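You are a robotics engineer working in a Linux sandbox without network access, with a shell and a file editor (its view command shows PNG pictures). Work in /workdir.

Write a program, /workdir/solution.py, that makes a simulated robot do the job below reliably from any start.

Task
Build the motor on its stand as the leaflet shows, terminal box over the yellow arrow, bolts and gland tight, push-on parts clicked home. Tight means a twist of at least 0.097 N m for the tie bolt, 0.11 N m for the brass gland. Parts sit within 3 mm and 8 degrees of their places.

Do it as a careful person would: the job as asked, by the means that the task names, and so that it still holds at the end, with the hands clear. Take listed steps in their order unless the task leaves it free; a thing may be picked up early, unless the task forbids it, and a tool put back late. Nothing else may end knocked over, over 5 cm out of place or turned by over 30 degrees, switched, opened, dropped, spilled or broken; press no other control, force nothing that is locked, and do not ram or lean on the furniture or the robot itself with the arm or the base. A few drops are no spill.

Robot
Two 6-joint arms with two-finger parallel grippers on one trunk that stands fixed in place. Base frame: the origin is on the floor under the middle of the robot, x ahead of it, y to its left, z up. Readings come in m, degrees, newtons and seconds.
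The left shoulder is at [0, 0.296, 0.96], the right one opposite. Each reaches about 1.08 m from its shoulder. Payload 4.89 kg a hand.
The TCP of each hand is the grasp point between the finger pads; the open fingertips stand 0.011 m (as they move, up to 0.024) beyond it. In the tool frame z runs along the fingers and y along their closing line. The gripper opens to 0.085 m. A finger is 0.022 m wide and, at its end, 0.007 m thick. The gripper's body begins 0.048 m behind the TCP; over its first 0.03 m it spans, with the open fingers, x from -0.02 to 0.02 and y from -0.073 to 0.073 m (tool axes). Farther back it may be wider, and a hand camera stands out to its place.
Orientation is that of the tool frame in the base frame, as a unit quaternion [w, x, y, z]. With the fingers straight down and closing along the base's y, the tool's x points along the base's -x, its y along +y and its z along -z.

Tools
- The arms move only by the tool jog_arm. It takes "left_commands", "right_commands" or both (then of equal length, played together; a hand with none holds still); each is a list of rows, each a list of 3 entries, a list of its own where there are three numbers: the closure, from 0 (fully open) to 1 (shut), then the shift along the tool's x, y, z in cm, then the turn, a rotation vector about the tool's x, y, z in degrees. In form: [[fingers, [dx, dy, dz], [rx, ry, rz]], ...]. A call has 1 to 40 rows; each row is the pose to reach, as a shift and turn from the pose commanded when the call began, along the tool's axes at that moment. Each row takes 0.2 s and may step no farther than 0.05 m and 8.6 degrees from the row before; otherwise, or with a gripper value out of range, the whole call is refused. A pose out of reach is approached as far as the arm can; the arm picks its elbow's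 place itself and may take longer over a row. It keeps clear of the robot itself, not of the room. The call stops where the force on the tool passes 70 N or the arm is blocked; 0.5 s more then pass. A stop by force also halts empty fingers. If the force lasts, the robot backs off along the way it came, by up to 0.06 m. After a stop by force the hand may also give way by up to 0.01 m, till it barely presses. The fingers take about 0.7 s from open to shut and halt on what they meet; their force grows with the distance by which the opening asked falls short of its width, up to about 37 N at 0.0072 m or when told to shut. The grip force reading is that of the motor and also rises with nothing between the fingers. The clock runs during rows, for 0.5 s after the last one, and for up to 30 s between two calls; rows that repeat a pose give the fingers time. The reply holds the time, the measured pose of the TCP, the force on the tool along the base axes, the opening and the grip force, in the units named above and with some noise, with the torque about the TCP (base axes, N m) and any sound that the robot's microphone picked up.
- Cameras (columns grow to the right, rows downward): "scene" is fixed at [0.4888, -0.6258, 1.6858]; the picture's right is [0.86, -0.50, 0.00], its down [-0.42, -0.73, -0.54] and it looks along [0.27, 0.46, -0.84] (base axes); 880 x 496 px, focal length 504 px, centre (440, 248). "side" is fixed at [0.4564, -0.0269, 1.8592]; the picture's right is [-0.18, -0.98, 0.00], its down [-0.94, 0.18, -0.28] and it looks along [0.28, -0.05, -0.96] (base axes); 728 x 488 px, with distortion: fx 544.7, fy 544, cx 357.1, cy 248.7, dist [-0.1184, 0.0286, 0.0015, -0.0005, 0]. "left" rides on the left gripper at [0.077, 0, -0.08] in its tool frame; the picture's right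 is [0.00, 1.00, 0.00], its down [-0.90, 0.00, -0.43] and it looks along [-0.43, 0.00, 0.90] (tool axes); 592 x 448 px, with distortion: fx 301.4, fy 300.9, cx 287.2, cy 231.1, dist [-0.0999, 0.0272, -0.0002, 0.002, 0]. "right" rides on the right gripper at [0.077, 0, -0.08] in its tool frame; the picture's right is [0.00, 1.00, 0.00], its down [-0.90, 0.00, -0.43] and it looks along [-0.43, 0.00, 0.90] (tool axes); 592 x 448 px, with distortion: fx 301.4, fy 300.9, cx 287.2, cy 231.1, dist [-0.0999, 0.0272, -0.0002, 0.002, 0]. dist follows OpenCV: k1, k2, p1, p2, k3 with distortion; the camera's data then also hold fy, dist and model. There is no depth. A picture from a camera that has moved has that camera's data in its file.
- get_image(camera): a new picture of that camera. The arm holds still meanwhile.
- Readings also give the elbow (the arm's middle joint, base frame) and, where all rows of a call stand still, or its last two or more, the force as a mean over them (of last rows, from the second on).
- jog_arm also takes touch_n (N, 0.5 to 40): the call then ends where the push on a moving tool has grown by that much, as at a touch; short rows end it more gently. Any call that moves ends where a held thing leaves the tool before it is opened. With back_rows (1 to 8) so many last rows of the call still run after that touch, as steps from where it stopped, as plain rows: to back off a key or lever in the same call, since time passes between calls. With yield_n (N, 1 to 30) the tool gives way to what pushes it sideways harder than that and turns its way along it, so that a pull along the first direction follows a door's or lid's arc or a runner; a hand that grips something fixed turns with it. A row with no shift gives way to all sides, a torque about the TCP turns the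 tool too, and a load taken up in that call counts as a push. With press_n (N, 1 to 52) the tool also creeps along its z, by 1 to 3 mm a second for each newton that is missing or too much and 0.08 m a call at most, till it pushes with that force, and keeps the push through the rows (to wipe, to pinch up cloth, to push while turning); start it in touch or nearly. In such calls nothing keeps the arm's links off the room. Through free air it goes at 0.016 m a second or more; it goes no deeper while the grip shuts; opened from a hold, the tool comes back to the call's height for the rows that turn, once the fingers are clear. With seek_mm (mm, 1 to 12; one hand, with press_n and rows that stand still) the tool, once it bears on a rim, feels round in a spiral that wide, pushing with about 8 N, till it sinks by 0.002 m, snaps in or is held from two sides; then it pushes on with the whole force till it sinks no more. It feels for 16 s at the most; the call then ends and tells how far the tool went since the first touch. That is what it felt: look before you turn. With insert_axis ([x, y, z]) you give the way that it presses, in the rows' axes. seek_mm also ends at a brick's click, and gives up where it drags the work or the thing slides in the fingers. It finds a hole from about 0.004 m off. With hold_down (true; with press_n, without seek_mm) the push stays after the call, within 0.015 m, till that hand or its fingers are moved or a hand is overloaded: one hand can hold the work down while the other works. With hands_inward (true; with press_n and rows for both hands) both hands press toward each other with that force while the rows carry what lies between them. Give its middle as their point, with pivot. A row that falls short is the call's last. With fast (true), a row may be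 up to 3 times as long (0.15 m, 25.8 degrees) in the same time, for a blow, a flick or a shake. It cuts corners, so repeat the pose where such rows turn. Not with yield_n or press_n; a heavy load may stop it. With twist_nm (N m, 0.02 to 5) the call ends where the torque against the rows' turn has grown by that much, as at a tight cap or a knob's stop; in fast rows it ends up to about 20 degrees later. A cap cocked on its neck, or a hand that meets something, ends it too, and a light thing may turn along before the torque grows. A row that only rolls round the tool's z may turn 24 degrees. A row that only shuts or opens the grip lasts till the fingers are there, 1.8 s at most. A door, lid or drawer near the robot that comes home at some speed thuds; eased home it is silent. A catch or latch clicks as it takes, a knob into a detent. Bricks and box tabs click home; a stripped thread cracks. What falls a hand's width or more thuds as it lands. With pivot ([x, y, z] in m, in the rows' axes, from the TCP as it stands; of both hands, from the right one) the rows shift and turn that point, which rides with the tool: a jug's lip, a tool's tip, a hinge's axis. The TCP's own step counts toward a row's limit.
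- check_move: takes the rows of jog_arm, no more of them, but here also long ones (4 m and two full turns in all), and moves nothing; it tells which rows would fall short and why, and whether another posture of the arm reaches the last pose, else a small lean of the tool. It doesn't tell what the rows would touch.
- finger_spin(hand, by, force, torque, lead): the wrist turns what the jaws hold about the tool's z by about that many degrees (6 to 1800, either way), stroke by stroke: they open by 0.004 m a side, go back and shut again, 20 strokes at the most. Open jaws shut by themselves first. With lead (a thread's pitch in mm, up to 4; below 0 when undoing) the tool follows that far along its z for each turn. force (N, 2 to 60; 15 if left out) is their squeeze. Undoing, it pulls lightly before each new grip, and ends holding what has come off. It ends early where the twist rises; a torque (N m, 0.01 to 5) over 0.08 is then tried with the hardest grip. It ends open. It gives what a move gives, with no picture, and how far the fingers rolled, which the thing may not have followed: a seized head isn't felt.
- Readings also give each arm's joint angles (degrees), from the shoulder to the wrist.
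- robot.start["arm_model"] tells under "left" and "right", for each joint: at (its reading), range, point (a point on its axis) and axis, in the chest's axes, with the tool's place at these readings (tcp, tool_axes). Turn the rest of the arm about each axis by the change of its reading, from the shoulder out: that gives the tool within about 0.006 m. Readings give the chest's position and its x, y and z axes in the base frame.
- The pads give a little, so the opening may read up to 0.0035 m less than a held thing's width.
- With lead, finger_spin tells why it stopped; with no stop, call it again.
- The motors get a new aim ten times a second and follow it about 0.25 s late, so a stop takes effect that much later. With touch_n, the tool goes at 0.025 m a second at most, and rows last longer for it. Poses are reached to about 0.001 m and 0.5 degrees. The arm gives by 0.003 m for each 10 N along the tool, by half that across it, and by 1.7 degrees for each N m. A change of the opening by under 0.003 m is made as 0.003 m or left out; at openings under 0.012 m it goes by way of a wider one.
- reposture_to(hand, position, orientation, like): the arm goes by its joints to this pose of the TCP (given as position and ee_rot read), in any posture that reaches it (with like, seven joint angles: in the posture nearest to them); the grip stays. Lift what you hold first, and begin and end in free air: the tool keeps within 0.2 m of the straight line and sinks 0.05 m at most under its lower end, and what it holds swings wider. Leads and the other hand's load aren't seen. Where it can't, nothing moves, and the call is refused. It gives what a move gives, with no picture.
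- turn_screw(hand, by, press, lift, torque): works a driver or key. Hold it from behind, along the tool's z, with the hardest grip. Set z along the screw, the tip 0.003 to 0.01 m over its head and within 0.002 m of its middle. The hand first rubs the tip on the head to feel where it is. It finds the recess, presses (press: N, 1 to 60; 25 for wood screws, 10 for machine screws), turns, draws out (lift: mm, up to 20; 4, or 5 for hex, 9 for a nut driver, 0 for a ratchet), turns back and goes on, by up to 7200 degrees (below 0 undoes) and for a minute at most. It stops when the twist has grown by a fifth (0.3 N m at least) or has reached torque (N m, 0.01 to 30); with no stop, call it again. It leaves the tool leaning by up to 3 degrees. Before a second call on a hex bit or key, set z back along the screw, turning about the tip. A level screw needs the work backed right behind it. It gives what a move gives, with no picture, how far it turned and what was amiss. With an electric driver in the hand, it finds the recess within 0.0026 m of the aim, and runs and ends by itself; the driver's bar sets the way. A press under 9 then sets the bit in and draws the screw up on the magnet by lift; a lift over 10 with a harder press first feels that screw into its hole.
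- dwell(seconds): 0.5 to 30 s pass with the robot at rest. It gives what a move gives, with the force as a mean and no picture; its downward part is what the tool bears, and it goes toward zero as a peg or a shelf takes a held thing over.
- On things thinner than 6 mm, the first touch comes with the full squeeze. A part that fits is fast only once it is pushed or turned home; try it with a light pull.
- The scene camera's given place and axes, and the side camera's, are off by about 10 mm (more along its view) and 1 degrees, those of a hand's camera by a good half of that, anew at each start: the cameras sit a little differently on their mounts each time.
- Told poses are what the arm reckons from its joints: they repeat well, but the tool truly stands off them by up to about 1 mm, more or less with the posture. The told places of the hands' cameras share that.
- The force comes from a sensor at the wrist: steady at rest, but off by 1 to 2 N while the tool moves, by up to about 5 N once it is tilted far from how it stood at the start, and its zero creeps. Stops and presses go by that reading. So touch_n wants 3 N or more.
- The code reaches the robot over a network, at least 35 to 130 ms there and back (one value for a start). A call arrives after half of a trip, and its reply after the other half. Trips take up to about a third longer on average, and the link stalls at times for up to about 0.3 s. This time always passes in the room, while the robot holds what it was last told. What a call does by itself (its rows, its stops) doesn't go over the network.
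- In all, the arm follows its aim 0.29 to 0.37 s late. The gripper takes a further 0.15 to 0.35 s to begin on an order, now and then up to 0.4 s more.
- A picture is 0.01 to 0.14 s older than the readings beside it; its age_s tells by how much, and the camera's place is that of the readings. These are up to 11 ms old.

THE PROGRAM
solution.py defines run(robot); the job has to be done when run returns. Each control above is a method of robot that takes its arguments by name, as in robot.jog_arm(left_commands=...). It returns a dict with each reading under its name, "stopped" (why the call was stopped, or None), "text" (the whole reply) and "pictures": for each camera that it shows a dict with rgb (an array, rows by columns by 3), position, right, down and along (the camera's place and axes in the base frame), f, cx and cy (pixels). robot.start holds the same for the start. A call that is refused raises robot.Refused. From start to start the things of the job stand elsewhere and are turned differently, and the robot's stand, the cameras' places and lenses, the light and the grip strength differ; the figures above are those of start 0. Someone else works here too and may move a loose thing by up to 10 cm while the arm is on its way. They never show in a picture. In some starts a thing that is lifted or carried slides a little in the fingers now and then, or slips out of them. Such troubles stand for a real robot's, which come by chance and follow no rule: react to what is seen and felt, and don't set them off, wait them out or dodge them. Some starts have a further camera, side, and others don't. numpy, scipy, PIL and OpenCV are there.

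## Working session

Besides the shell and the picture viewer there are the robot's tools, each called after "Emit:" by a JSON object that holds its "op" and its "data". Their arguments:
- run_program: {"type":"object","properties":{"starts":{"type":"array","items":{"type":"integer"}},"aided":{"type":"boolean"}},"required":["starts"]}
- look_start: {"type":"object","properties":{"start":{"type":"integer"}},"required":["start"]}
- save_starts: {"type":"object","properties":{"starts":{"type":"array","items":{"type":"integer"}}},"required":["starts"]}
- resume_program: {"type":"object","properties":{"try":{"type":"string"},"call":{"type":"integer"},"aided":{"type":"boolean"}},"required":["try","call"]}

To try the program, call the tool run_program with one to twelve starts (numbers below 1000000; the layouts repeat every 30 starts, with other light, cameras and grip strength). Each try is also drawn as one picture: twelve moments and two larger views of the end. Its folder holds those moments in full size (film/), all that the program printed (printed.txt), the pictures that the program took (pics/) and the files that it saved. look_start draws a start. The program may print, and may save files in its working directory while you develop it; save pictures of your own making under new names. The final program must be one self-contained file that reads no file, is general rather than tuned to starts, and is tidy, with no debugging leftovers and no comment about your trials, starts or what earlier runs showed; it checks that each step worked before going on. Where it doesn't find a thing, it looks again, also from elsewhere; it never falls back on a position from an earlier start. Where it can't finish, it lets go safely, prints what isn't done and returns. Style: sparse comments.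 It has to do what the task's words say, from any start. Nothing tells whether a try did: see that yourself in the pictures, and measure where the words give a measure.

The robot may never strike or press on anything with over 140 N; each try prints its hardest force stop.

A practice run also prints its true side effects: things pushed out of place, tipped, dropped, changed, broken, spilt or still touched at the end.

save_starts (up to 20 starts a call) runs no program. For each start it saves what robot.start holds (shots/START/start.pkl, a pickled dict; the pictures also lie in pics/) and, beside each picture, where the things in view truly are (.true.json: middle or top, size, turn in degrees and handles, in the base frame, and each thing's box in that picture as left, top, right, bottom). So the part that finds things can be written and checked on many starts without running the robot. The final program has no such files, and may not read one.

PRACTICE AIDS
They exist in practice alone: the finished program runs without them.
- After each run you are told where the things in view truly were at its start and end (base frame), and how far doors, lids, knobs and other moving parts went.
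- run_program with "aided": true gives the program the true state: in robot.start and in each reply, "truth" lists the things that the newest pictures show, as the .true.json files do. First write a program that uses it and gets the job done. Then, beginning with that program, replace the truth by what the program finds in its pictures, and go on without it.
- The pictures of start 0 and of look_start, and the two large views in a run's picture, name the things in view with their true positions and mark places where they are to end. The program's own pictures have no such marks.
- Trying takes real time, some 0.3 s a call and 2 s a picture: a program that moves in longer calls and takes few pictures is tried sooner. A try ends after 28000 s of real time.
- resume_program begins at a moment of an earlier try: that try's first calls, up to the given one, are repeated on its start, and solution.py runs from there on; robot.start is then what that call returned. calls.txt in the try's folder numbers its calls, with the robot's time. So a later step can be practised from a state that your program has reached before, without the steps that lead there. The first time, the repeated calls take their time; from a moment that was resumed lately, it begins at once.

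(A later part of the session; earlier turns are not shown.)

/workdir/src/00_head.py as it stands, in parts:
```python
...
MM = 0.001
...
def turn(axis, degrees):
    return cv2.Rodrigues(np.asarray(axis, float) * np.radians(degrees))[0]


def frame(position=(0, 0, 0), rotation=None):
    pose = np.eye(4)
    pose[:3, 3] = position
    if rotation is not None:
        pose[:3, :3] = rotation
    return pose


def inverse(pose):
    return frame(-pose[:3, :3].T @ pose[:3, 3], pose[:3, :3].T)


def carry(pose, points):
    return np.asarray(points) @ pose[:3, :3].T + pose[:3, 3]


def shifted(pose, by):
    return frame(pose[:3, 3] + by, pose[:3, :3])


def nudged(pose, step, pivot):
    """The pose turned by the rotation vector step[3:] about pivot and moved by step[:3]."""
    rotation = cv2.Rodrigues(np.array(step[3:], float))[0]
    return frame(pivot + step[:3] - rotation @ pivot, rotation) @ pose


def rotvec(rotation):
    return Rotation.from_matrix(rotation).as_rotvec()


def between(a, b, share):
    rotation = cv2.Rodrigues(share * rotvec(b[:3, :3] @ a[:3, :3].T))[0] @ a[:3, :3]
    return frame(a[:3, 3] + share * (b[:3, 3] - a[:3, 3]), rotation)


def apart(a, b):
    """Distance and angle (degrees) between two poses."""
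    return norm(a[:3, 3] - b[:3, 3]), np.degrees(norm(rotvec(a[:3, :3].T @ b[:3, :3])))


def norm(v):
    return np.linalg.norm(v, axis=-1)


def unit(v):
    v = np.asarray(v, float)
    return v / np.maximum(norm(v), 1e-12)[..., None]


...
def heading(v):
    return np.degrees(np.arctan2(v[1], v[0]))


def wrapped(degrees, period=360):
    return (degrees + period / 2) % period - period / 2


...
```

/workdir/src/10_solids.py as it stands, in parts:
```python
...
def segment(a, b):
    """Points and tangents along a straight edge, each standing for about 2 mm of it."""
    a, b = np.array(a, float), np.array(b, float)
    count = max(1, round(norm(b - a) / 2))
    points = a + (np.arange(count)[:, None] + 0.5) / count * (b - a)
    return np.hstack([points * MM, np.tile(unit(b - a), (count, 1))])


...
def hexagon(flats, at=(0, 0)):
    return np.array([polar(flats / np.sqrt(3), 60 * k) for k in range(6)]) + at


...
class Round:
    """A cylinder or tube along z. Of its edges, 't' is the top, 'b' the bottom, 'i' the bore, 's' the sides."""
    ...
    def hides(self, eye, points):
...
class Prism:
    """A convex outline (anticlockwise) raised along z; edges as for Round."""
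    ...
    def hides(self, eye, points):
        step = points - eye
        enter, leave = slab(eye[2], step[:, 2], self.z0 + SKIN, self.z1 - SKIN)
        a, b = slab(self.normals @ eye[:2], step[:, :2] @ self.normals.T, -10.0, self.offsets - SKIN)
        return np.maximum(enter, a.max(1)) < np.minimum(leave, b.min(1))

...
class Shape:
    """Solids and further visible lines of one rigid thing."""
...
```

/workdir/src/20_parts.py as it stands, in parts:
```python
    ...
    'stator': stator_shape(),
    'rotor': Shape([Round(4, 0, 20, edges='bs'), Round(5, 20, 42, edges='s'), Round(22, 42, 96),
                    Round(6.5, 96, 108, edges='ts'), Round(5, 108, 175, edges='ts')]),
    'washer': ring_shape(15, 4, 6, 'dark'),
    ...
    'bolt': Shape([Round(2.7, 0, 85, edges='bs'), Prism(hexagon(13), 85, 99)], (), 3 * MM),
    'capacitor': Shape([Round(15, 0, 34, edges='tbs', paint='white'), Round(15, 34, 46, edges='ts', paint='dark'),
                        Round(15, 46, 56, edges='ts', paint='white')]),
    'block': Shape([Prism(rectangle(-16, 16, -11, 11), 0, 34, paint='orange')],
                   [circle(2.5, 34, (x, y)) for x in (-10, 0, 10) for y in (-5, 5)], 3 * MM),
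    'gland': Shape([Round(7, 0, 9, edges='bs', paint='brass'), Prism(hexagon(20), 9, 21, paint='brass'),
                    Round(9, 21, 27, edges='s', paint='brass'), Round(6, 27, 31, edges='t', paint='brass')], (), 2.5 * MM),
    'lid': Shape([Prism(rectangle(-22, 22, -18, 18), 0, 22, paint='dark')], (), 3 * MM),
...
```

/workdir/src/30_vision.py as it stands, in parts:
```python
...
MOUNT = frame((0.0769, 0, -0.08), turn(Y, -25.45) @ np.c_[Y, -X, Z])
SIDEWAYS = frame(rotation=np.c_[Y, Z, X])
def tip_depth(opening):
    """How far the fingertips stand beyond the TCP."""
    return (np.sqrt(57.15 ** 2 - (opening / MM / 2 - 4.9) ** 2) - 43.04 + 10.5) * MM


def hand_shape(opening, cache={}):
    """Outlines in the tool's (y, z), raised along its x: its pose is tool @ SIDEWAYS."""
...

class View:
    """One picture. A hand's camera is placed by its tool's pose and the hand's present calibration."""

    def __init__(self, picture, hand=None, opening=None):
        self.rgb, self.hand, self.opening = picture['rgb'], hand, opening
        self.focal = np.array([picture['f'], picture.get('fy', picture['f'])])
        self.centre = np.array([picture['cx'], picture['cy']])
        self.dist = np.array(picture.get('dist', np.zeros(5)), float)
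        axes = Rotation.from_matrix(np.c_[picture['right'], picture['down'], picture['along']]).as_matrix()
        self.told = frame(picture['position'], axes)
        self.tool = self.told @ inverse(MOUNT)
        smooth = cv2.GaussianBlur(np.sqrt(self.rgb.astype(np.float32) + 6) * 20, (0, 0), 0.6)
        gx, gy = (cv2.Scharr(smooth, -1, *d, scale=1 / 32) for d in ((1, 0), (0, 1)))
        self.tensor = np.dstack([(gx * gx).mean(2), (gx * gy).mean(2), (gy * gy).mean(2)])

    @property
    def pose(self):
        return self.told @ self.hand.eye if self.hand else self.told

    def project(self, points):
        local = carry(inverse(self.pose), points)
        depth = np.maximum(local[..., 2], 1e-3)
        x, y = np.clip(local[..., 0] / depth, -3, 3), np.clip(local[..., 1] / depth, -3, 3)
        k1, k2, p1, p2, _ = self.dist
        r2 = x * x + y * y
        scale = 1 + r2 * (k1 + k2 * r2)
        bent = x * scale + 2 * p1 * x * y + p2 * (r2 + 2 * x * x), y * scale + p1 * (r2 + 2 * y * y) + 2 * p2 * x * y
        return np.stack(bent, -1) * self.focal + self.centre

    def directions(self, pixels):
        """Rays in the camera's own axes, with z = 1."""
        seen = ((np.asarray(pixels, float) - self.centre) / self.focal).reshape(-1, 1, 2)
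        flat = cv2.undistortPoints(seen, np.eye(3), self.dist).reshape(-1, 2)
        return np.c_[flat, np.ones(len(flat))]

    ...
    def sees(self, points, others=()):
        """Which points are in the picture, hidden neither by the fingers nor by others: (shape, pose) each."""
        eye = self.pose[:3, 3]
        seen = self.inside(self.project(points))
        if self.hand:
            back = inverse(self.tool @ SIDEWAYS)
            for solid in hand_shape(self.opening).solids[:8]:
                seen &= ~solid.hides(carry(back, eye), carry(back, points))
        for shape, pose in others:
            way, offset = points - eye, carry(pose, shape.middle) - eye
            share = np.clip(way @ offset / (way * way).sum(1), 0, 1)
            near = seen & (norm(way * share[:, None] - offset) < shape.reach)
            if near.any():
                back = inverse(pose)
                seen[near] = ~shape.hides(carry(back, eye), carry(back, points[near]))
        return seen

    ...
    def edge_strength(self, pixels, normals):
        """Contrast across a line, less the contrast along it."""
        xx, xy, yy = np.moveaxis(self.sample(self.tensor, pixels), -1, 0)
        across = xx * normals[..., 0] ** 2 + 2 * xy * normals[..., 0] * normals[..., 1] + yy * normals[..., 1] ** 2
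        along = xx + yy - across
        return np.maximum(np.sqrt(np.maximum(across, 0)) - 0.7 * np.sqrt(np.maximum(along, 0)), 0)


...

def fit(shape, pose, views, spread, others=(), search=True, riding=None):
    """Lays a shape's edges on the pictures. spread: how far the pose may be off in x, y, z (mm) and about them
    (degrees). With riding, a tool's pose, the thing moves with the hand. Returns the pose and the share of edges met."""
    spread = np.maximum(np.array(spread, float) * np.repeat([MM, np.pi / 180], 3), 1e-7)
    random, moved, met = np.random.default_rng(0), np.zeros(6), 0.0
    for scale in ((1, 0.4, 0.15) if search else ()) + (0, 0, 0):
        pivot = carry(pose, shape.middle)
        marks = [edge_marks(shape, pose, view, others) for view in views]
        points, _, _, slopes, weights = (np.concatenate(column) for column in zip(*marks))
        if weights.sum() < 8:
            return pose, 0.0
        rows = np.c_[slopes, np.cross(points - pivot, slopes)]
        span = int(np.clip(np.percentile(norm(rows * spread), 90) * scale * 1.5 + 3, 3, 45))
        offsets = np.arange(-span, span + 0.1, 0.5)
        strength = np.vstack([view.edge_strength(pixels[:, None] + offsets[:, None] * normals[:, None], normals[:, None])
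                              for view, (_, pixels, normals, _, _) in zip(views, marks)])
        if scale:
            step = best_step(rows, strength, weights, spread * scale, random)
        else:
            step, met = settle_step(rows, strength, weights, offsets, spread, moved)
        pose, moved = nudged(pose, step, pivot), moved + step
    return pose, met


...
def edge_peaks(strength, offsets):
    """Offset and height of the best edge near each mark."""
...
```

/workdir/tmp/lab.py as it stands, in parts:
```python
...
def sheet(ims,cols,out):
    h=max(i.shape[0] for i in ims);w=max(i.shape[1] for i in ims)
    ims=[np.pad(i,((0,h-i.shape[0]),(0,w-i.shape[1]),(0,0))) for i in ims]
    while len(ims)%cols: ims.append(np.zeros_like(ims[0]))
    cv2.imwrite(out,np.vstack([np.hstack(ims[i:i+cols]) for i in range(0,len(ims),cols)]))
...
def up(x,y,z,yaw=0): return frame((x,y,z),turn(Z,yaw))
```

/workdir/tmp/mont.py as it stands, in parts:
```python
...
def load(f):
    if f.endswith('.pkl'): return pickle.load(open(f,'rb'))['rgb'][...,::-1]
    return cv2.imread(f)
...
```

View /workdir/tmp/a.png

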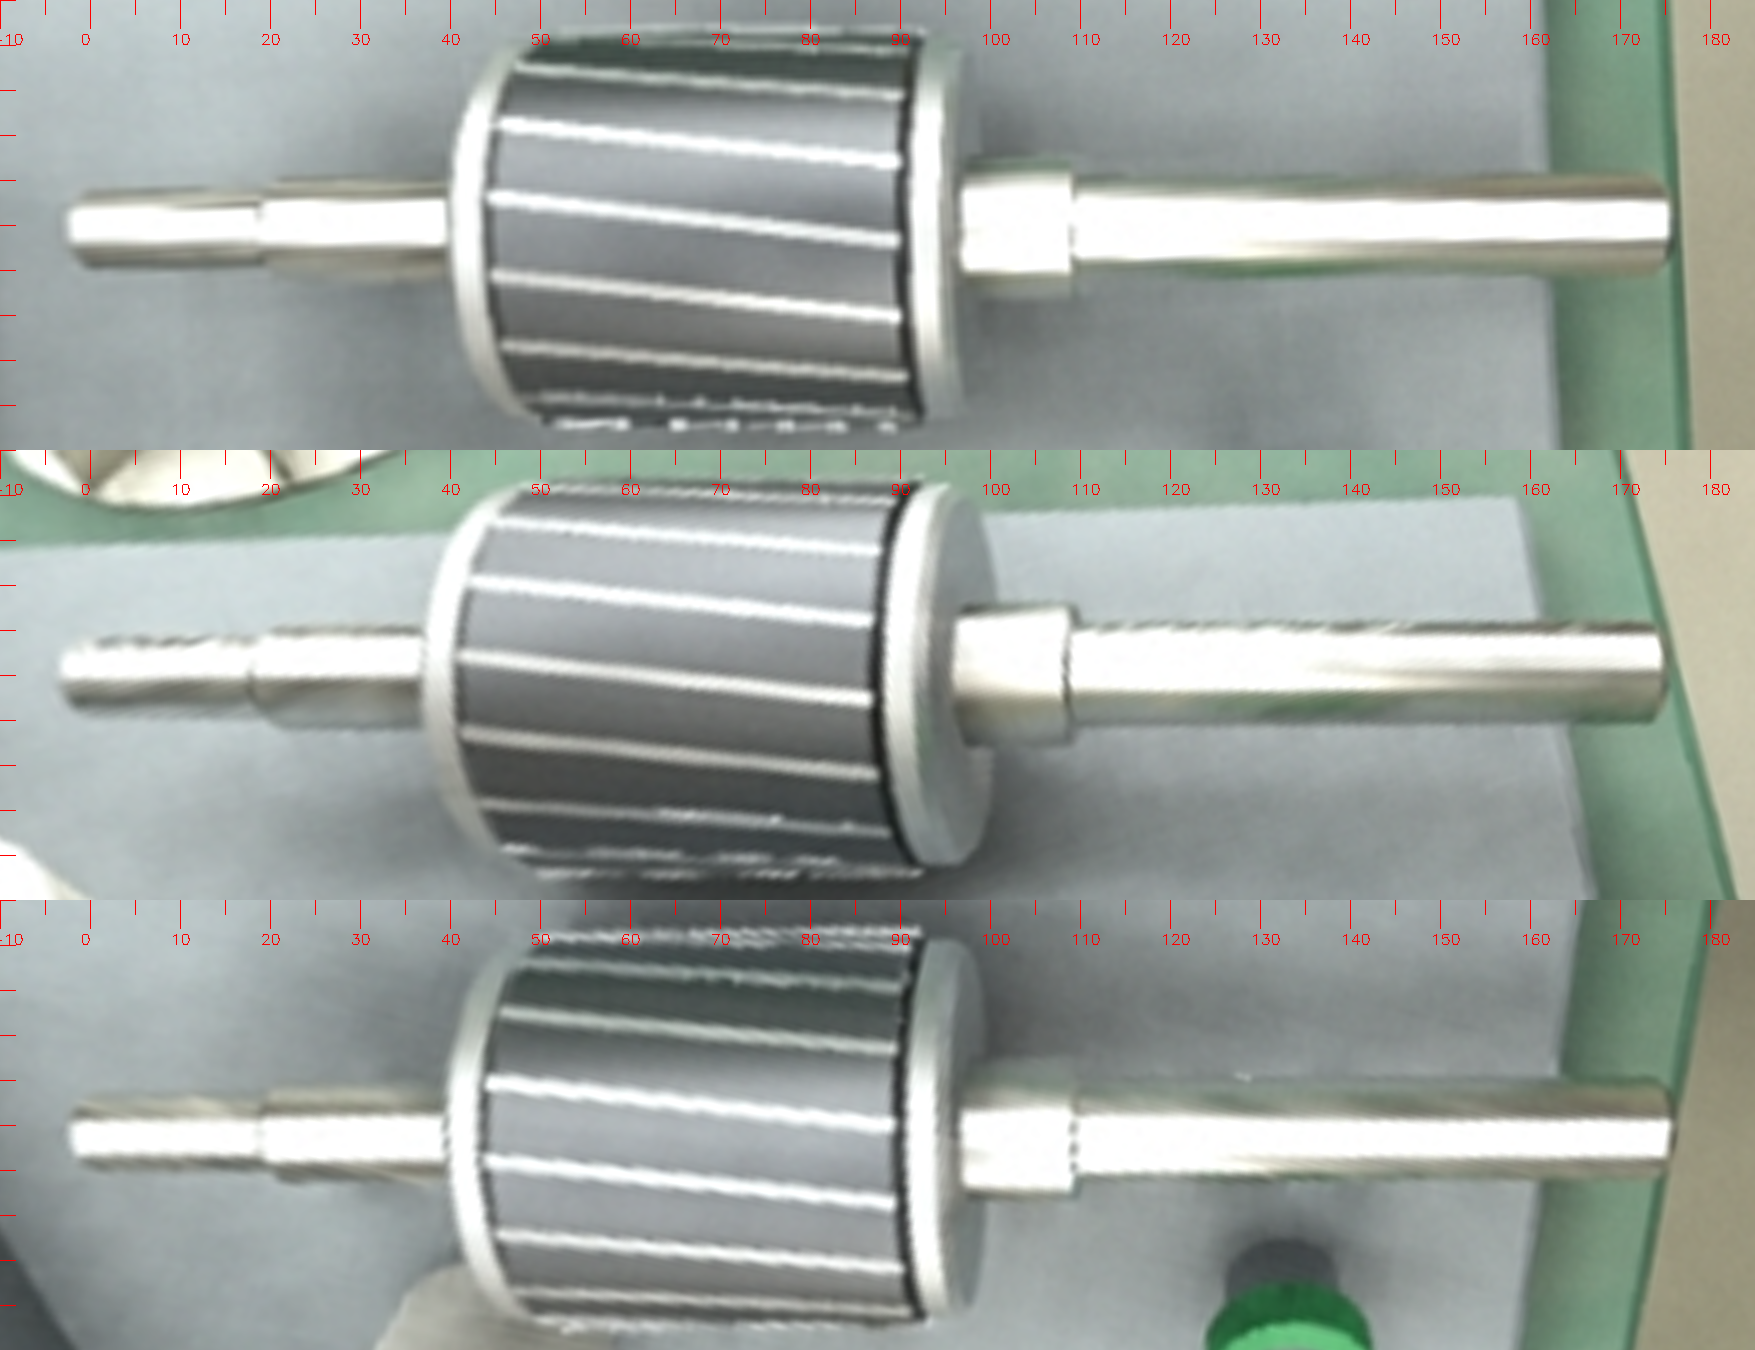

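```bash
cd /workdir && python - <<'E'
import re
s=open('src/20_parts.py').read()
s=s.replace("""Shape([Round(4, 0, 20, edges='bs'), Round(5, 20, 42, edges='s'), Round(22, 42, 96),
                    Round(6.5, 96, 108, edges='ts'), Round(5, 108, 175, edges='ts')])""",
"""Shape([Round(4, 0, 20, edges='bs'), Round(5, 20, 47, edges='s'), Round(20.5, 47, 96.5, edges='tb', paint='steel'),
                    Round(22, 51, 93), Round(7, 96.5, 110, edges='ts'), Round(5, 110, 175, edges='ts')])""")
s=s.replace("Round(15, 0, 34, edges='tbs', paint='white'), Round(15, 34, 46, edges='ts', paint='dark')","Round(15, 0, 36, edges='tbs', paint='white'), Round(15, 36, 48, edges='ts', paint='dark')").replace("Round(15, 46, 56, edges='ts'","Round(15, 48, 56, edges='ts'")
s=s.replace("""Round(7, 0, 9, edges='bs', paint='brass'), Prism(hexagon(20), 9, 21, paint='brass'),
                    Round(9, 21, 27, edges='s', paint='brass'), Round(6, 27, 31, edges='t', paint='brass')""","""Round(7.2, 0, 9, edges='bs', paint='brass'), Prism(hexagon(20), 9, 21, paint='brass'),
                    Round(8.8, 21, 27, edges='s', paint='brass'), Round(5.2, 27, 31, edges='t', paint='brass')""")
open('src/20_parts.py','w').write(s)
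E
python tmp/d3.py; python - <<'E'
import pickle,numpy as np
for n in (0,7,25):
    s=pickle.load(open(f'/workdir/shots/{n}/start.pkl','rb'))
    print(s['left_ee_rot'],s['left_position'],{k:v for k,v in s['pictures']['left'].items() if k!='rgb'})
E
sed -n 1,30p runs/005_start13/calls.txt; ls runs/005_start13/pics | head
```

```text
[ 0.2292 -0.8647  1.1147  0.1017  1.1691 -0.1691] [[0.17, 0.32, -0.62], [0.33, 0.35, -0.27], [-0.01, 0.27, -0.27], [0.11, 0.06, -0.91]] 0.10377639548761508
[ 0.2209 -0.9139  0.6332  0.098   0.6654 -0.7019] [[0.2, 0.33, -0.14], [0.36, 0.37, 0.25], [-0.02, 0.28, 0.25], [0.15, 0.06, -0.44]] 0.09426825199926225
[ 0.2275 -0.9168  0.6461  0.0955  0.6702 -0.6774] [[0.18, 0.33, -0.15], [0.35, 0.37, 0.24], [-0.01, 0.28, 0.23], [0.15, 0.06, -0.45]] 0.09891661953273106
[ 0.2285 -0.9161  0.636   0.0964  0.6599 -0.6879] [[0.18, 0.33, -0.14], [0.35, 0.37, 0.26], [-0.01, 0.28, 0.24], [0.15, 0.06, -0.44]] 0.09865329540208534
[-0.001, 0.0, 1.0, 0.0] [0.5593, 0.0311, 1.0284] {'position': array([0.4828, 0.0304, 1.1089]), 'right': array([0.001, 1.   , 0.001]), 'down': array([ 0.9034, -0.0013,  0.4288]), 'along': array([ 4.288e-01,  5.000e-04, -9.034e-01]), 'f': 301.4, 'cx': 287.2, 'cy': 231.1, 'fy': 300.9, 'dist': array([-0.0999,  0.0272, -0.0002,  0.002 ,  0.    ]), 'model': 'radial', 'age_s': 0.116}
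[0.0, 0.0, 1.0, 0.0] [0.5367, 0.162, 1.0221] {'position': array([0.4596, 0.1626, 1.1023]), 'right': array([0.0012, 1.    , 0.001 ]), 'down': array([ 0.9031, -0.0015,  0.4296]), 'along': array([ 4.296e-01,  5.000e-04, -9.031e-01]), 'f': 301.4, 'cx': 287.2, 'cy': 231.1, 'fy': 300.9, 'dist': array([-0.0999,  0.0272, -0.0002,  0.002 ,  0.    ]), 'model': 'radial', 'age_s': 0.094}
[0.0, 0.0, 1.0, 0.0] [0.6825, 0.2648, 1.0576] {'position': array([0.6059, 0.2652, 1.1377]), 'right': array([1.9e-03, 1.0e+00, 7.0e-04]), 'down': array([ 0.9028, -0.002 ,  0.43  ]), 'along': array([ 4.300e-01, -3.000e-04, -9.028e-01]), 'f': 301.4, 'cx': 287.2, 'cy': 231.1, 'fy': 300.9, 'dist': array([-0.0999,  0.0272, -0.0002,  0.002 ,  0.    ]), 'model': 'radial', 'age_s': 0.03}
1 1.7 s jog_arm
2 2.6 s jog_arm
3 4.5 s jog_arm
4 6.2 s jog_arm
5 7.1 s jog_arm
6 7.2 s get_image
7 8.3 s jog_arm
8 9.4 s jog_arm
9 10.3 s jog_arm
10 10.3 s get_image
11 11.4 s jog_arm
12 12.7 s jog_arm
13 13.6 s jog_arm
14 13.7 s get_image
15 15.4 s jog_arm
16 17.1 s jog_arm
17 17.9 s jog_arm
18 18.0 s get_image
19 20.5 s jog_arm
20 23.0 s jog_arm
21 23.9 s jog_arm
22 23.9 s get_image
23 25.6 s jog_arm
24 28.7 s jog_arm
25 30.2 s jog_arm
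26 31.1 s jog_arm
27 31.2 s get_image
28 32.3 s jog_arm
29 33.4 s jog_arm
30 34.3 s jog_arm
000_left.json
000_left.png
000_right.json
000_right.png
000_scene.json
000_scene.png
000_side.json
000_side.png
007_left.json
007_left.png
```

```bash
cd /workdir && python - <<'E'
s=open('src/30_vision.py').read()
s=s.replace("- 43.04 + 10.5) * MM","- 31.9) * MM")
a=s.index("class View:"); b=s.index("    def project(self")
s=s[:a]+'''class View:
    """One picture of a hand's camera, placed by the told pose and the hand's present calibration."""

    def __init__(self, picture, hand):
        self.rgb, self.hand, self.opening = picture['rgb'], hand, hand.opening
        self.focal = np.array([picture['f'], picture.get('fy', picture['f'])])
        self.centre = np.array([picture['cx'], picture['cy']])
        self.dist = np.array(picture.get('dist', np.zeros(5)), float)
        axes = Rotation.from_matrix(np.c_[picture['right'], picture['down'], picture['along']]).as_matrix()
        self.told = frame(picture['position'], axes) @ inverse(MOUNT)
        smooth = cv2.GaussianBlur(np.sqrt(self.rgb.astype(np.float32) + 6) * 20, (0, 0), 0.6)
        gx, gy = (cv2.Scharr(smooth, -1, *d, scale=1 / 32) for d in ((1, 0), (0, 1)))
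        self.tensor = np.dstack([(gx * gx).mean(2), (gx * gy).mean(2), (gy * gy).mean(2)])

    @property
    def tool(self):
        return shifted(self.told, -self.hand.camera_bias)

    @property
    def pose(self):
        return self.tool @ self.hand.mount

'''+s[b:]
s=s.replace('''        if self.hand:
            back = inverse(self.tool @ SIDEWAYS)
            for solid in hand_shape(self.opening).solids[:8]:
                seen &= ~solid.hides(carry(back, eye), carry(back, points))
''','''        back = inverse(self.tool @ SIDEWAYS)
        for solid in hand_shape(self.opening).solids[:8]:
            seen &= ~solid.hides(carry(back, eye), carry(back, points))
''')
s=s.replace('''def fit(shape, pose, views, spread, others=(), search=True, riding=None):
    """Lays a shape's edges on the pictures. spread: how far the pose may be off in x, y, z (mm) and about them
    (degrees). With riding, a tool's pose, the thing moves with the hand. Returns the pose and the share of edges met."""''',
'''def fit(shape, pose, views, spread, others=(), search=True, axes=np.eye(3)):
    """Lays a shape's edges on the pictures. spread: how far the pose may be off along the axes (mm) and about them
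    (degrees). Returns the pose and the share of edges met."""''')
s=s.replace("rows = np.c_[slopes, np.cross(points - pivot, slopes)]","rows = np.c_[slopes @ axes, np.cross(points - pivot, slopes) @ axes]")
s=s.replace("pose, moved = nudged(pose, step, pivot), moved + step","pose, moved = nudged(pose, np.r_[axes @ step[:3], axes @ step[3:]], pivot), moved + step")
open('src/30_vision.py','w').write(s)
E
cat > src/35_calib.py <<'E'


# ---------------------------------------------------------------- where a hand's camera truly sits

def matched_rays(views):
    """Pairs of rays to the same spot: both views' numbers and both rays."""
    sift, features, pairs = cv2.SIFT_create(contrastThreshold=0.012, enable_precise_upscale=True), [], []
    for view in views:
        keys, words = sift.detectAndCompute(cv2.cvtColor(view.rgb, cv2.COLOR_RGB2GRAY), None)
        pixels = np.array([key.pt for key in keys])
        features.append((pixels, view.directions(pixels), np.sqrt(words / words.sum(1, keepdims=True))))
    for (i, a), (j, b) in itertools.combinations(enumerate(features), 2):
        for best, second in cv2.BFMatcher().knnMatch(a[2], b[2], k=2):
            if best.distance < 0.8 * second.distance and norm(a[0][best.queryIdx] - b[0][best.trainIdx]) > 4:
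                pairs.append((i, j, a[1][best.queryIdx], b[1][best.trainIdx]))
    return [np.array(column) for column in zip(*pairs)]


def finger_edges(opening):
    """Points and tangents on the clear edges of both fingertips, in the tool's frame."""
    y, z = opening / MM / 2, tip_depth(opening) / MM
    ends = [((11, 1.43, -36), (11, 1.43, -6)), ((11, 6.6, -36), (11, 6.6, -6)), ((11, 2, -37.5), (11, 7, -37.5)),
            ((-11, 0.1, -34), (-11, 0.1, -5)), ((-7, 0.1, 0), (7, 0.1, 0)), ((10, 1, -2.15), (10, 7, -2.15))]
    edges = np.vstack([segment(np.add(a, (0, y, z)), np.add(b, (0, y, z))) for a, b in ends])
    return np.vstack([edges, edges * (1, -1, 1, 1, -1, 1)])


def calibrate(hand, views):
    """Sets hand.mount so that matched rays meet and the fingers lie where the pictures show them."""
    first, second, a, b = matched_rays(views)
    tools = np.array([view.tool for view in views])
    start = hand.mount

    def place(step):
        hand.mount = start @ nudged(np.eye(4), step, np.zeros(3))

    def ray_gaps(step, keep):
        place(step)
        one, two = (tools @ hand.mount)[first[keep]], (tools @ hand.mount)[second[keep]]
        base = one[:, :3, 3] - two[:, :3, 3]
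        ray, other = np.einsum('nij,nj->ni', one[:, :3, :3], a[keep]), np.einsum('nij,nj->ni', two[:, :3, :3], b[keep])
        slopes = [np.einsum('nij,ni->nj', camera[:, :3, :2], np.cross(base, r)) for camera, r in ((one, other), (two, ray))]
        return views[0].focal[0] * (ray * np.cross(base, other)).sum(1) / norm(np.hstack(slopes))

    def fingers(view, along=0.0):
        edges = finger_edges(view.opening)
        return view.project(carry(view.tool, edges[:, :3] + along * edges[:, 3:]))

    step = np.zeros(6)
    for gate, scale in ((15, 3), (5, 1), (2, 0.4)):
        keep = np.abs(ray_gaps(step, slice(None))) < gate
        step = least_squares(ray_gaps, step, args=(keep,), loss='cauchy', f_scale=scale, x_scale=MM).x
    for span in (6, 3, 3):
        place(step)
        offsets, pixels = np.arange(-span, span + 0.1, 0.5), fingers(views[0])
        normals = unit((fingers(views[0], 1e-4) - pixels)[:, ::-1] * (1, -1))
        probes = pixels[:, None] + offsets[:, None] * normals[:, None]
        strength = np.median([view.edge_strength(probes, normals[:, None]) for view in views], 0)
        errors, height = edge_peaks(strength, offsets * 3 / span)

        def gaps(step):
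            rays = ray_gaps(step, keep)
            return np.r_[rays, 2 * height / (height + 6) * (((fingers(views[0]) - pixels) * normals).sum(1) - errors * span / 3)]

        step = least_squares(gaps, step, loss='cauchy', f_scale=0.15 * span, x_scale=MM).x
    place(step)
    return keep.sum()
E
cat > src/40_hand.py <<'E'


# ---------------------------------------------------------------- one arm

OPENINGS = (0, 0.0087, 0.0173, 0.0304, 0.0344, 0.0424, 0.0644, 0.0851)
CLOSURES = (1, 0.9, 0.8, 0.65, 0.6, 0.5, 0.25, 0)
WIDE = OPENINGS[-1]
DOWN = np.diag([-1.0, 1, -1])
STEP, SWING = 0.04, 7.0
ROLL_LIMIT = 168


def eased(count):
    """Shares of the way for each row of a move that starts and ends gently."""
    speeds = np.r_[0.3, 0.7, np.ones(max(count - 2, 0)), 0.7, 0.3]
    return np.cumsum(speeds) / speeds.sum()


def leg(a, b, step=STEP):
    distance, degrees = apart(a, b)
    return [between(a, b, share) for share in eased(int(np.ceil(max(distance / step, degrees / SWING))))]


class Hand:
    def __init__(self, robot, name):
        self.robot, self.name, self.reading = robot, name, robot.start
        self.side = 1 if name == 'left' else -1
        self.closure, self.mount, self.biases = 0.0, MOUNT, []
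        model = robot.start['arm_model'][name]
        points, across = np.array(model['point']), unit(model['axis'][1])
        tcp, along = np.array(model['tcp']), unit(model['tool_axes'][2])
        self.length = (tcp - points[5]) @ along
        wrist = tcp - self.length * along
        self.upper, self.fore, self.link = (norm(np.cross(a - b, across)) for a, b in (
            (points[3], points[1]), (points[4], points[3]), (wrist, points[4])))
        self.offset = (wrist - points[0]) @ across
        self.shoulder = points[0] @ np.array(robot.start['chest axes']) + robot.start['chest position']

    def read(self, key):
        return np.array(self.reading[f'{self.name}_{key}'], float)

    @property
    def pose(self):
        return frame(self.read('position'), Rotation.from_quat(np.roll(self.read('ee_rot'), -1)).as_matrix())

    @property
    def opening(self):
        return min(max(float(self.read('opening')), 0.0), WIDE)

    @property
    def camera_bias(self):
        """How the camera's told place stands off the tool's told pose."""
        return np.median(self.biases[:8], 0)

    def posture(self, poses):
        """For tool poses: the reach to spare, the wrist's roll, and points on the wrist's and forearm's axes."""
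        along, wrist = poses[..., :3, 2], poses[..., :3, 3] - self.length * poses[..., :3, 2]
        way = wrist - self.shoulder
        bearing = np.arctan2(way[..., 1], way[..., 0]) - np.arcsin(np.clip(self.offset / norm(way[..., :2]), -1, 1))
        across = np.stack([-np.sin(bearing), np.cos(bearing), 0 * bearing], -1)
        out = unit(np.cross(along, across))
        joint = wrist - self.link * out
        end = joint - self.offset * across
        span = norm(end - self.shoulder)
        roll = np.degrees(np.arctan2((poses[..., :3, 1] * out).sum(-1), -(poses[..., :3, 0] * out).sum(-1)))
        back = unit(self.shoulder - end)
        bend = np.arccos(np.clip((self.fore ** 2 + span ** 2 - self.upper ** 2) / (2 * self.fore * span), -1, 1))[..., None]
        forearm = np.cos(bend) * back + np.sin(bend) * np.cross(across, back)
        limbs = np.stack([wrist, joint, (joint + end) / 2, end, end + 0.1 * forearm, end + 0.2 * forearm], -2)
        return self.upper + self.fore - span, roll, limbs

    def jog(self, poses, opening=None, **options):
        """Runs through the poses, a row each. Returns why the arm stopped, if it did."""
        if opening is not None:
            self.closure = float(np.interp(opening, OPENINGS, CLOSURES))
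        poses = list(poses)
        while poses:
            back, rows = inverse(self.pose), []
            while poses and len(rows) < 40:
                step = back @ poses[0]
                spin = np.degrees(rotvec(step[:3, :3]))
                if rows and norm(spin) > 120:
                    break
                rows.append([self.closure, (100 * step[:3, 3]).tolist(), spin.tolist()])
                poses.pop(0)
            self.reading = self.robot.jog_arm(**{f'{self.name}_commands': rows}, **options)
            if self.reading['stopped']:
                return self.reading['stopped']
        return None

    def set_fingers(self, opening):
        self.jog([self.pose], opening)

    def look(self):
        view = View(self.robot.get_image(camera=self.name)['pictures'][self.name], self)
        self.biases.append(view.told[:3, 3] - self.pose[:3, 3])
        return view

    def arc(self, a, b):
        """Poses from a to b that turn about the vertical the way the wrist can, drawn in where out of reach."""
        shortest = wrapped(heading(b[:3, 1]) - heading(a[:3, 1]))
        for swing in (shortest, shortest - np.copysign(360, shortest)):
            level = frame(b[:3, 3], turn(Z, -swing) @ b[:3, :3])
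            distance, degrees = apart(a, level)
            shares = eased(int(np.ceil(max(distance / STEP, np.hypot(degrees, swing) / SWING))))
            poses = np.array([between(a, level, share) @ np.eye(4) for share in shares])
            for pose, share in zip(poses, shares):
                pose[:3, :3] = turn(Z, share * swing) @ pose[:3, :3]
            if np.abs(np.diff(self.posture(np.r_[[a], poses])[1])).max() < 90:
                break
        return poses
E
cat > dev/survey.py <<'E'


import pickle, os, time
def run(robot):
    try:
        print('read', len(open('/workdir/src/00_head.py').read()))
    except Exception as e:
        print('cannot read', e)
    print(os.getcwd(), time.strftime('%X'), os.cpu_count())
    out = {'start': {k: v for k, v in robot.start.items() if k != 'pictures'}, 'views': []}
    hands = [Hand(robot, n) for n in ('left', 'right')]
    def travel(hand, goal):
        a = hand.pose
        r = hand.jog(list(hand.arc(a, goal)) + [goal])
        if r or apart(hand.pose, goal)[0] > 0.003: print(hand.name, r, apart(hand.pose, goal))
    def park(hand): travel(hand, frame((0.45, 0.62 * hand.side, 1.03), DOWN))
    park(hands[1])
    for hand in hands:
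        for x, y, yaw in ((0.78, 0.56, -70), (0.68, 0.48, 0), (0.68, 0.15, -10), (0.74, 0, 70), (0.86, 0.15, 135), (0.88, 0.4, 160)):
            travel(hand, frame((x, y * hand.side, 1.03), turn(Z, yaw * hand.side) @ DOWN))
            r = robot.get_image(camera=hand.name)
            out['views'].append((hand.name, r['pictures'][hand.name], {k: v for k, v in hand.reading.items() if k != 'pictures'}, r.get('truth')))
            if hand.name == 'left' and x == 0.88: print(hand.posture(hand.pose)[:2], hand.read('joint angles'))
        if hand.name == 'left': park(hand)
    pickle.dump(out, open('survey.pkl', 'wb'))
    print(time.strftime('%X'))
E
cat > build.sh <<'E'
#!/bin/bash
cd /workdir; cat src/*.py "$@" > solution.py; python -m py_compile solution.py && wc -l solution.py
E
chmod +x build.sh; ./build.sh dev/survey.py
```

```text
720 solution.py
```

Emit:
{"op": "run_program", "data": {"starts": [0,1], "aided": true}}

```text
start 0: the program ran to its end; ended at 51 s after 27 calls; force stops 0; side effects: none; picture: runs/006_start0/film.png
truly, at the start (base frame, m): motor flange middle [0.966, 0.023, 0.735], turned 176.0 degrees; stator frame middle [0.918, 0.201, 0.765], turned 170.0 degrees; rear shield middle [0.751, 0.278, 0.738], turned 91.0 degrees; small rotor middle [0.706, -0.012, 0.813], turned -164.0 degrees; sealed bearing middle [0.663, -0.154, 0.752], turned -86.0 degrees; sealed bearing middle [0.667, -0.213, 0.752], turned -86.0 degrees; preload washer middle [0.671, -0.273, 0.749], turned -86.0 degrees; shaft seal middle [0.674, -0.328, 0.751], turned -86.0 degrees; motor capacitor middle [0.87, -0.503, 0.753], turned 171.0 degrees; terminal block middle [0.927, -0.397, 0.736], turned 101.0 degrees; tie bolt middle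 [0.853, -0.221, 0.784], turned -86.0 degrees; tie bolt middle [0.856, -0.269, 0.784], turned -86.0 degrees; tie bolt middle [0.859, -0.317, 0.784], turned -86.0 degrees; tie bolt middle [0.862, -0.365, 0.784], turned -86.0 degrees; brass gland middle [0.756, -0.091, 0.735], turned -121.0 degrees; terminal box lid middle [0.977, -0.155, 0.736], turned -5.0 degrees
truly, at the end (base frame, m): motor flange middle [0.966, 0.023, 0.735], turned 176.0 degrees; stator frame middle [0.918, 0.201, 0.765], turned 170.0 degrees; rear shield middle [0.751, 0.278, 0.738], turned 91.0 degrees; small rotor middle [0.706, -0.012, 0.813], turned -164.0 degrees; sealed bearing middle [0.663, -0.154, 0.752], turned -86.0 degrees; sealed bearing middle [0.667, -0.213, 0.752], turned -86.0 degrees; preload washer middle [0.671, -0.273, 0.749], turned -86.0 degrees; shaft seal middle [0.674, -0.328, 0.751], turned -86.0 degrees; motor capacitor middle [0.87, -0.503, 0.753], turned 171.0 degrees; terminal block middle [0.927, -0.397, 0.736], turned 101.0 degrees; tie bolt middle [0.853, -0.221, 0.784], turned -86.0 degrees; tie bolt middle [0.856, -0.269, 0.784], turned -86.0 degrees; tie bolt middle [0.859, -0.317, 0.784], turned -86.0 degrees; tie bolt middle [0.862, -0.365, 0.784], turned -86.0 degrees; brass gland middle [0.756, -0.091, 0.735], turned -121.0 degrees; terminal box lid middle [0.977, -0.155, 0.736], turned -5.0 degrees
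read 2095
/workdir/runs/006_start0 16:10:13 2
(np.float64(0.0441273437815668), np.float64(-151.94319318613032)) [ -8.   48.1   0.   37.8  86.   89.9 152. ]
16:10:38

start 1: the program ran to its end; ended at 50 s after 27 calls; force stops 0; side effects: none; picture: runs/006_start1/film.png
truly, at the start (base frame, m): motor flange middle [0.672, 0.12, 0.735], turned 76.0 degrees; stator frame middle [0.958, 0.301, 0.765], turned 74.0 degrees; rear shield middle [0.728, 0.35, 0.738], turned -23.0 degrees; small rotor middle [0.954, -0.21, 0.813], turned 19.0 degrees; sealed bearing middle [0.685, -0.06, 0.752], turned -90.0 degrees; sealed bearing middle [0.685, -0.12, 0.752], turned -90.0 degrees; preload washer middle [0.685, -0.18, 0.749], turned -90.0 degrees; shaft seal middle [0.685, -0.235, 0.751], turned -90.0 degrees; motor capacitor middle [1.046, -0.192, 0.753], turned 134.0 degrees; terminal block middle [0.632, -0.052, 0.742], turned -94.0 degrees; tie bolt middle [0.87, -0.14, 0.784], turned -90.0 degrees; tie bolt middle [0.87, -0.188, 0.784], turned -90.0 degrees; tie bolt middle [0.87, -0.236, 0.784], turned -90.0 degrees; tie bolt middle [0.87, -0.284, 0.784], turned -90.0 degrees; brass gland middle [0.921, -0.357, 0.735], turned -92.0 degrees; terminal box lid middle [0.805, 0.008, 0.742], turned 55.0 degrees
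truly, at the end (base frame, m): motor flange middle [0.672, 0.12, 0.735], turned 76.0 degrees; stator frame middle [0.958, 0.301, 0.765], turned 74.0 degrees; rear shield middle [0.728, 0.35, 0.738], turned -23.0 degrees; small rotor middle [0.954, -0.21, 0.813], turned 19.0 degrees; sealed bearing middle [0.685, -0.06, 0.752], turned -90.0 degrees; sealed bearing middle [0.685, -0.12, 0.752], turned -90.0 degrees; preload washer middle [0.685, -0.18, 0.749], turned -90.0 degrees; shaft seal middle [0.685, -0.235, 0.751], turned -90.0 degrees; motor capacitor middle [1.046, -0.192, 0.753], turned 134.0 degrees; terminal block middle [0.632, -0.052, 0.742], turned -94.0 degrees; tie bolt middle [0.87, -0.14, 0.784], turned -90.0 degrees; tie bolt middle [0.87, -0.188, 0.784], turned -90.0 degrees; tie bolt middle [0.87, -0.236, 0.784], turned -90.0 degrees; tie bolt middle [0.87, -0.284, 0.784], turned -90.0 degrees; brass gland middle [0.921, -0.357, 0.735], turned -92.0 degrees; terminal box lid middle [0.805, 0.008, 0.742], turned 55.0 degrees
read 2095
/workdir/runs/006_start1 16:10:13 2
(np.float64(0.041425604395079696), np.float64(-151.83474991435565)) [ -8.   48.7   0.   36.6  85.4  90.  151.9]
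16:10:37
```

```bash
cd /workdir && cat >> tmp/lab.py <<'E'
class Bot: pass
def survey(n,cal=True):
    f=sorted(glob.glob(f'/workdir/runs/*_start{n}/survey.pkl'))[-1]
    d=pickle.load(open(f,'rb')); b=Bot(); b.start=d['start']
    hands={k:Hand(b,k) for k in('left','right')}; views=[]; truth={}
    for name,pic,reading,tr in d['views']:
        h=hands[name]; h.reading=reading; v=View(pic,h); h.biases.append(v.told[:3,3]-h.pose[:3,3]); views.append(v)
        for t in tr or []: truth[(t['name'],round(t['centre'][0],2),round(t['centre'][1],2))]=t
    c=f[:-4]+'.cal'
    if cal:
        if os.path.exists(c) and cal!='new':
            for k,m in pickle.load(open(c,'rb')).items(): hands[k].mount=m
        else:
            for h in hands.values():
                t=time.time(); k=calibrate(h,[v for v in views if v.hand is h]); e=inverse(MOUNT)@h.mount
                print(n,h.name,k,(e[:3,3]/MM).round(1),np.degrees(rotvec(e[:3,:3])).round(2),'bias',(h.camera_bias/MM).round(1),(np.std(h.biases,0)/MM).round(2),round(time.time()-t,1))
            pickle.dump({k:h.mount for k,h in hands.items()},open(c,'wb'))
    return hands,views,list(truth.values())
E
cat > tmp/s1.py <<'E'
exec(open('tmp/lab.py').read())
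for n in (0,1):
    hands,views,truth=survey(n,'new')
    for t in truth:
        k={'motor flange':'flange','rear shield':'shield','sealed bearing':'bearing','shaft seal':'seal','motor capacitor':'capacitor'}.get(t['name'])
        if not k: continue
        p=up(*t['centre'][:2],t['foot_top_z'][0],t['yaw'])
        for h in hands.values():
            vs=[v for v in views if v.hand is h]
            q,m=fit(SHAPES[k],p,vs,(3,3,3,0,0,0))
            if m>0.3: print(k,h.name,((q-p)[:3,3]/MM).round(1),round(m,2))
sheet([v.rgb[...,::-1] for v in views],4,'tmp/a.png')
E
python tmp/s1.py
```

```text
0 left 278 [  0.6 -17.   27.9] [-0.08  0.29  0.2 ] bias [-0.1 -0.6  0.3] [0.1  0.1  0.07] 1.2
0 right 195 [ -4.4  14.2 -38.3] [-0.22  0.11 -0.15] bias [0.4 0.1 1.6] [0.13 0.14 0.11] 1.1
flange right [2.2 5.1 2.4] 0.33
bearing left [-2.7  1.  -1.8] 0.44
bearing right [6.1 2.6 5.1] 0.36
bearing left [-0.4 -0.7  0.7] 0.33
bearing right [ 6.3 -3.2  5.2] 0.37
capacitor right [ 0.7  0.6 -2.5] 0.45
1 left 250 [ 1.3  8.7 -6.9] [-0.06 -0.37 -0.11] bias [0.1 0.3 0.2] [0.2  0.12 0.11] 1.0
1 right 160 [ -1.   16.6 -32.8] [-0.34  0.22 -0.36] bias [-0.3 -0.   1.1] [0.16 0.16 0.11] 1.1
flange left [0.5 0.1 7.7] 0.71
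flange right [ 0.8  1.2 -2.8] 0.36
shield left [ 1.3 -3.   8.6] 0.48
bearing left [-0.5 -0.2  3.1] 0.74
bearing right [-2.6  0.6  5. ] 0.35
bearing left [-0.7 -2.1  2.2] 0.74
bearing right [5.1 3.  3.6] 0.39
seal left [ 0.9 -3.2  3.6] 0.58
seal right [ 3.1 -3.2  3.6] 0.34
capacitor right [-3.1  1.6 -1.6] 0.38
```

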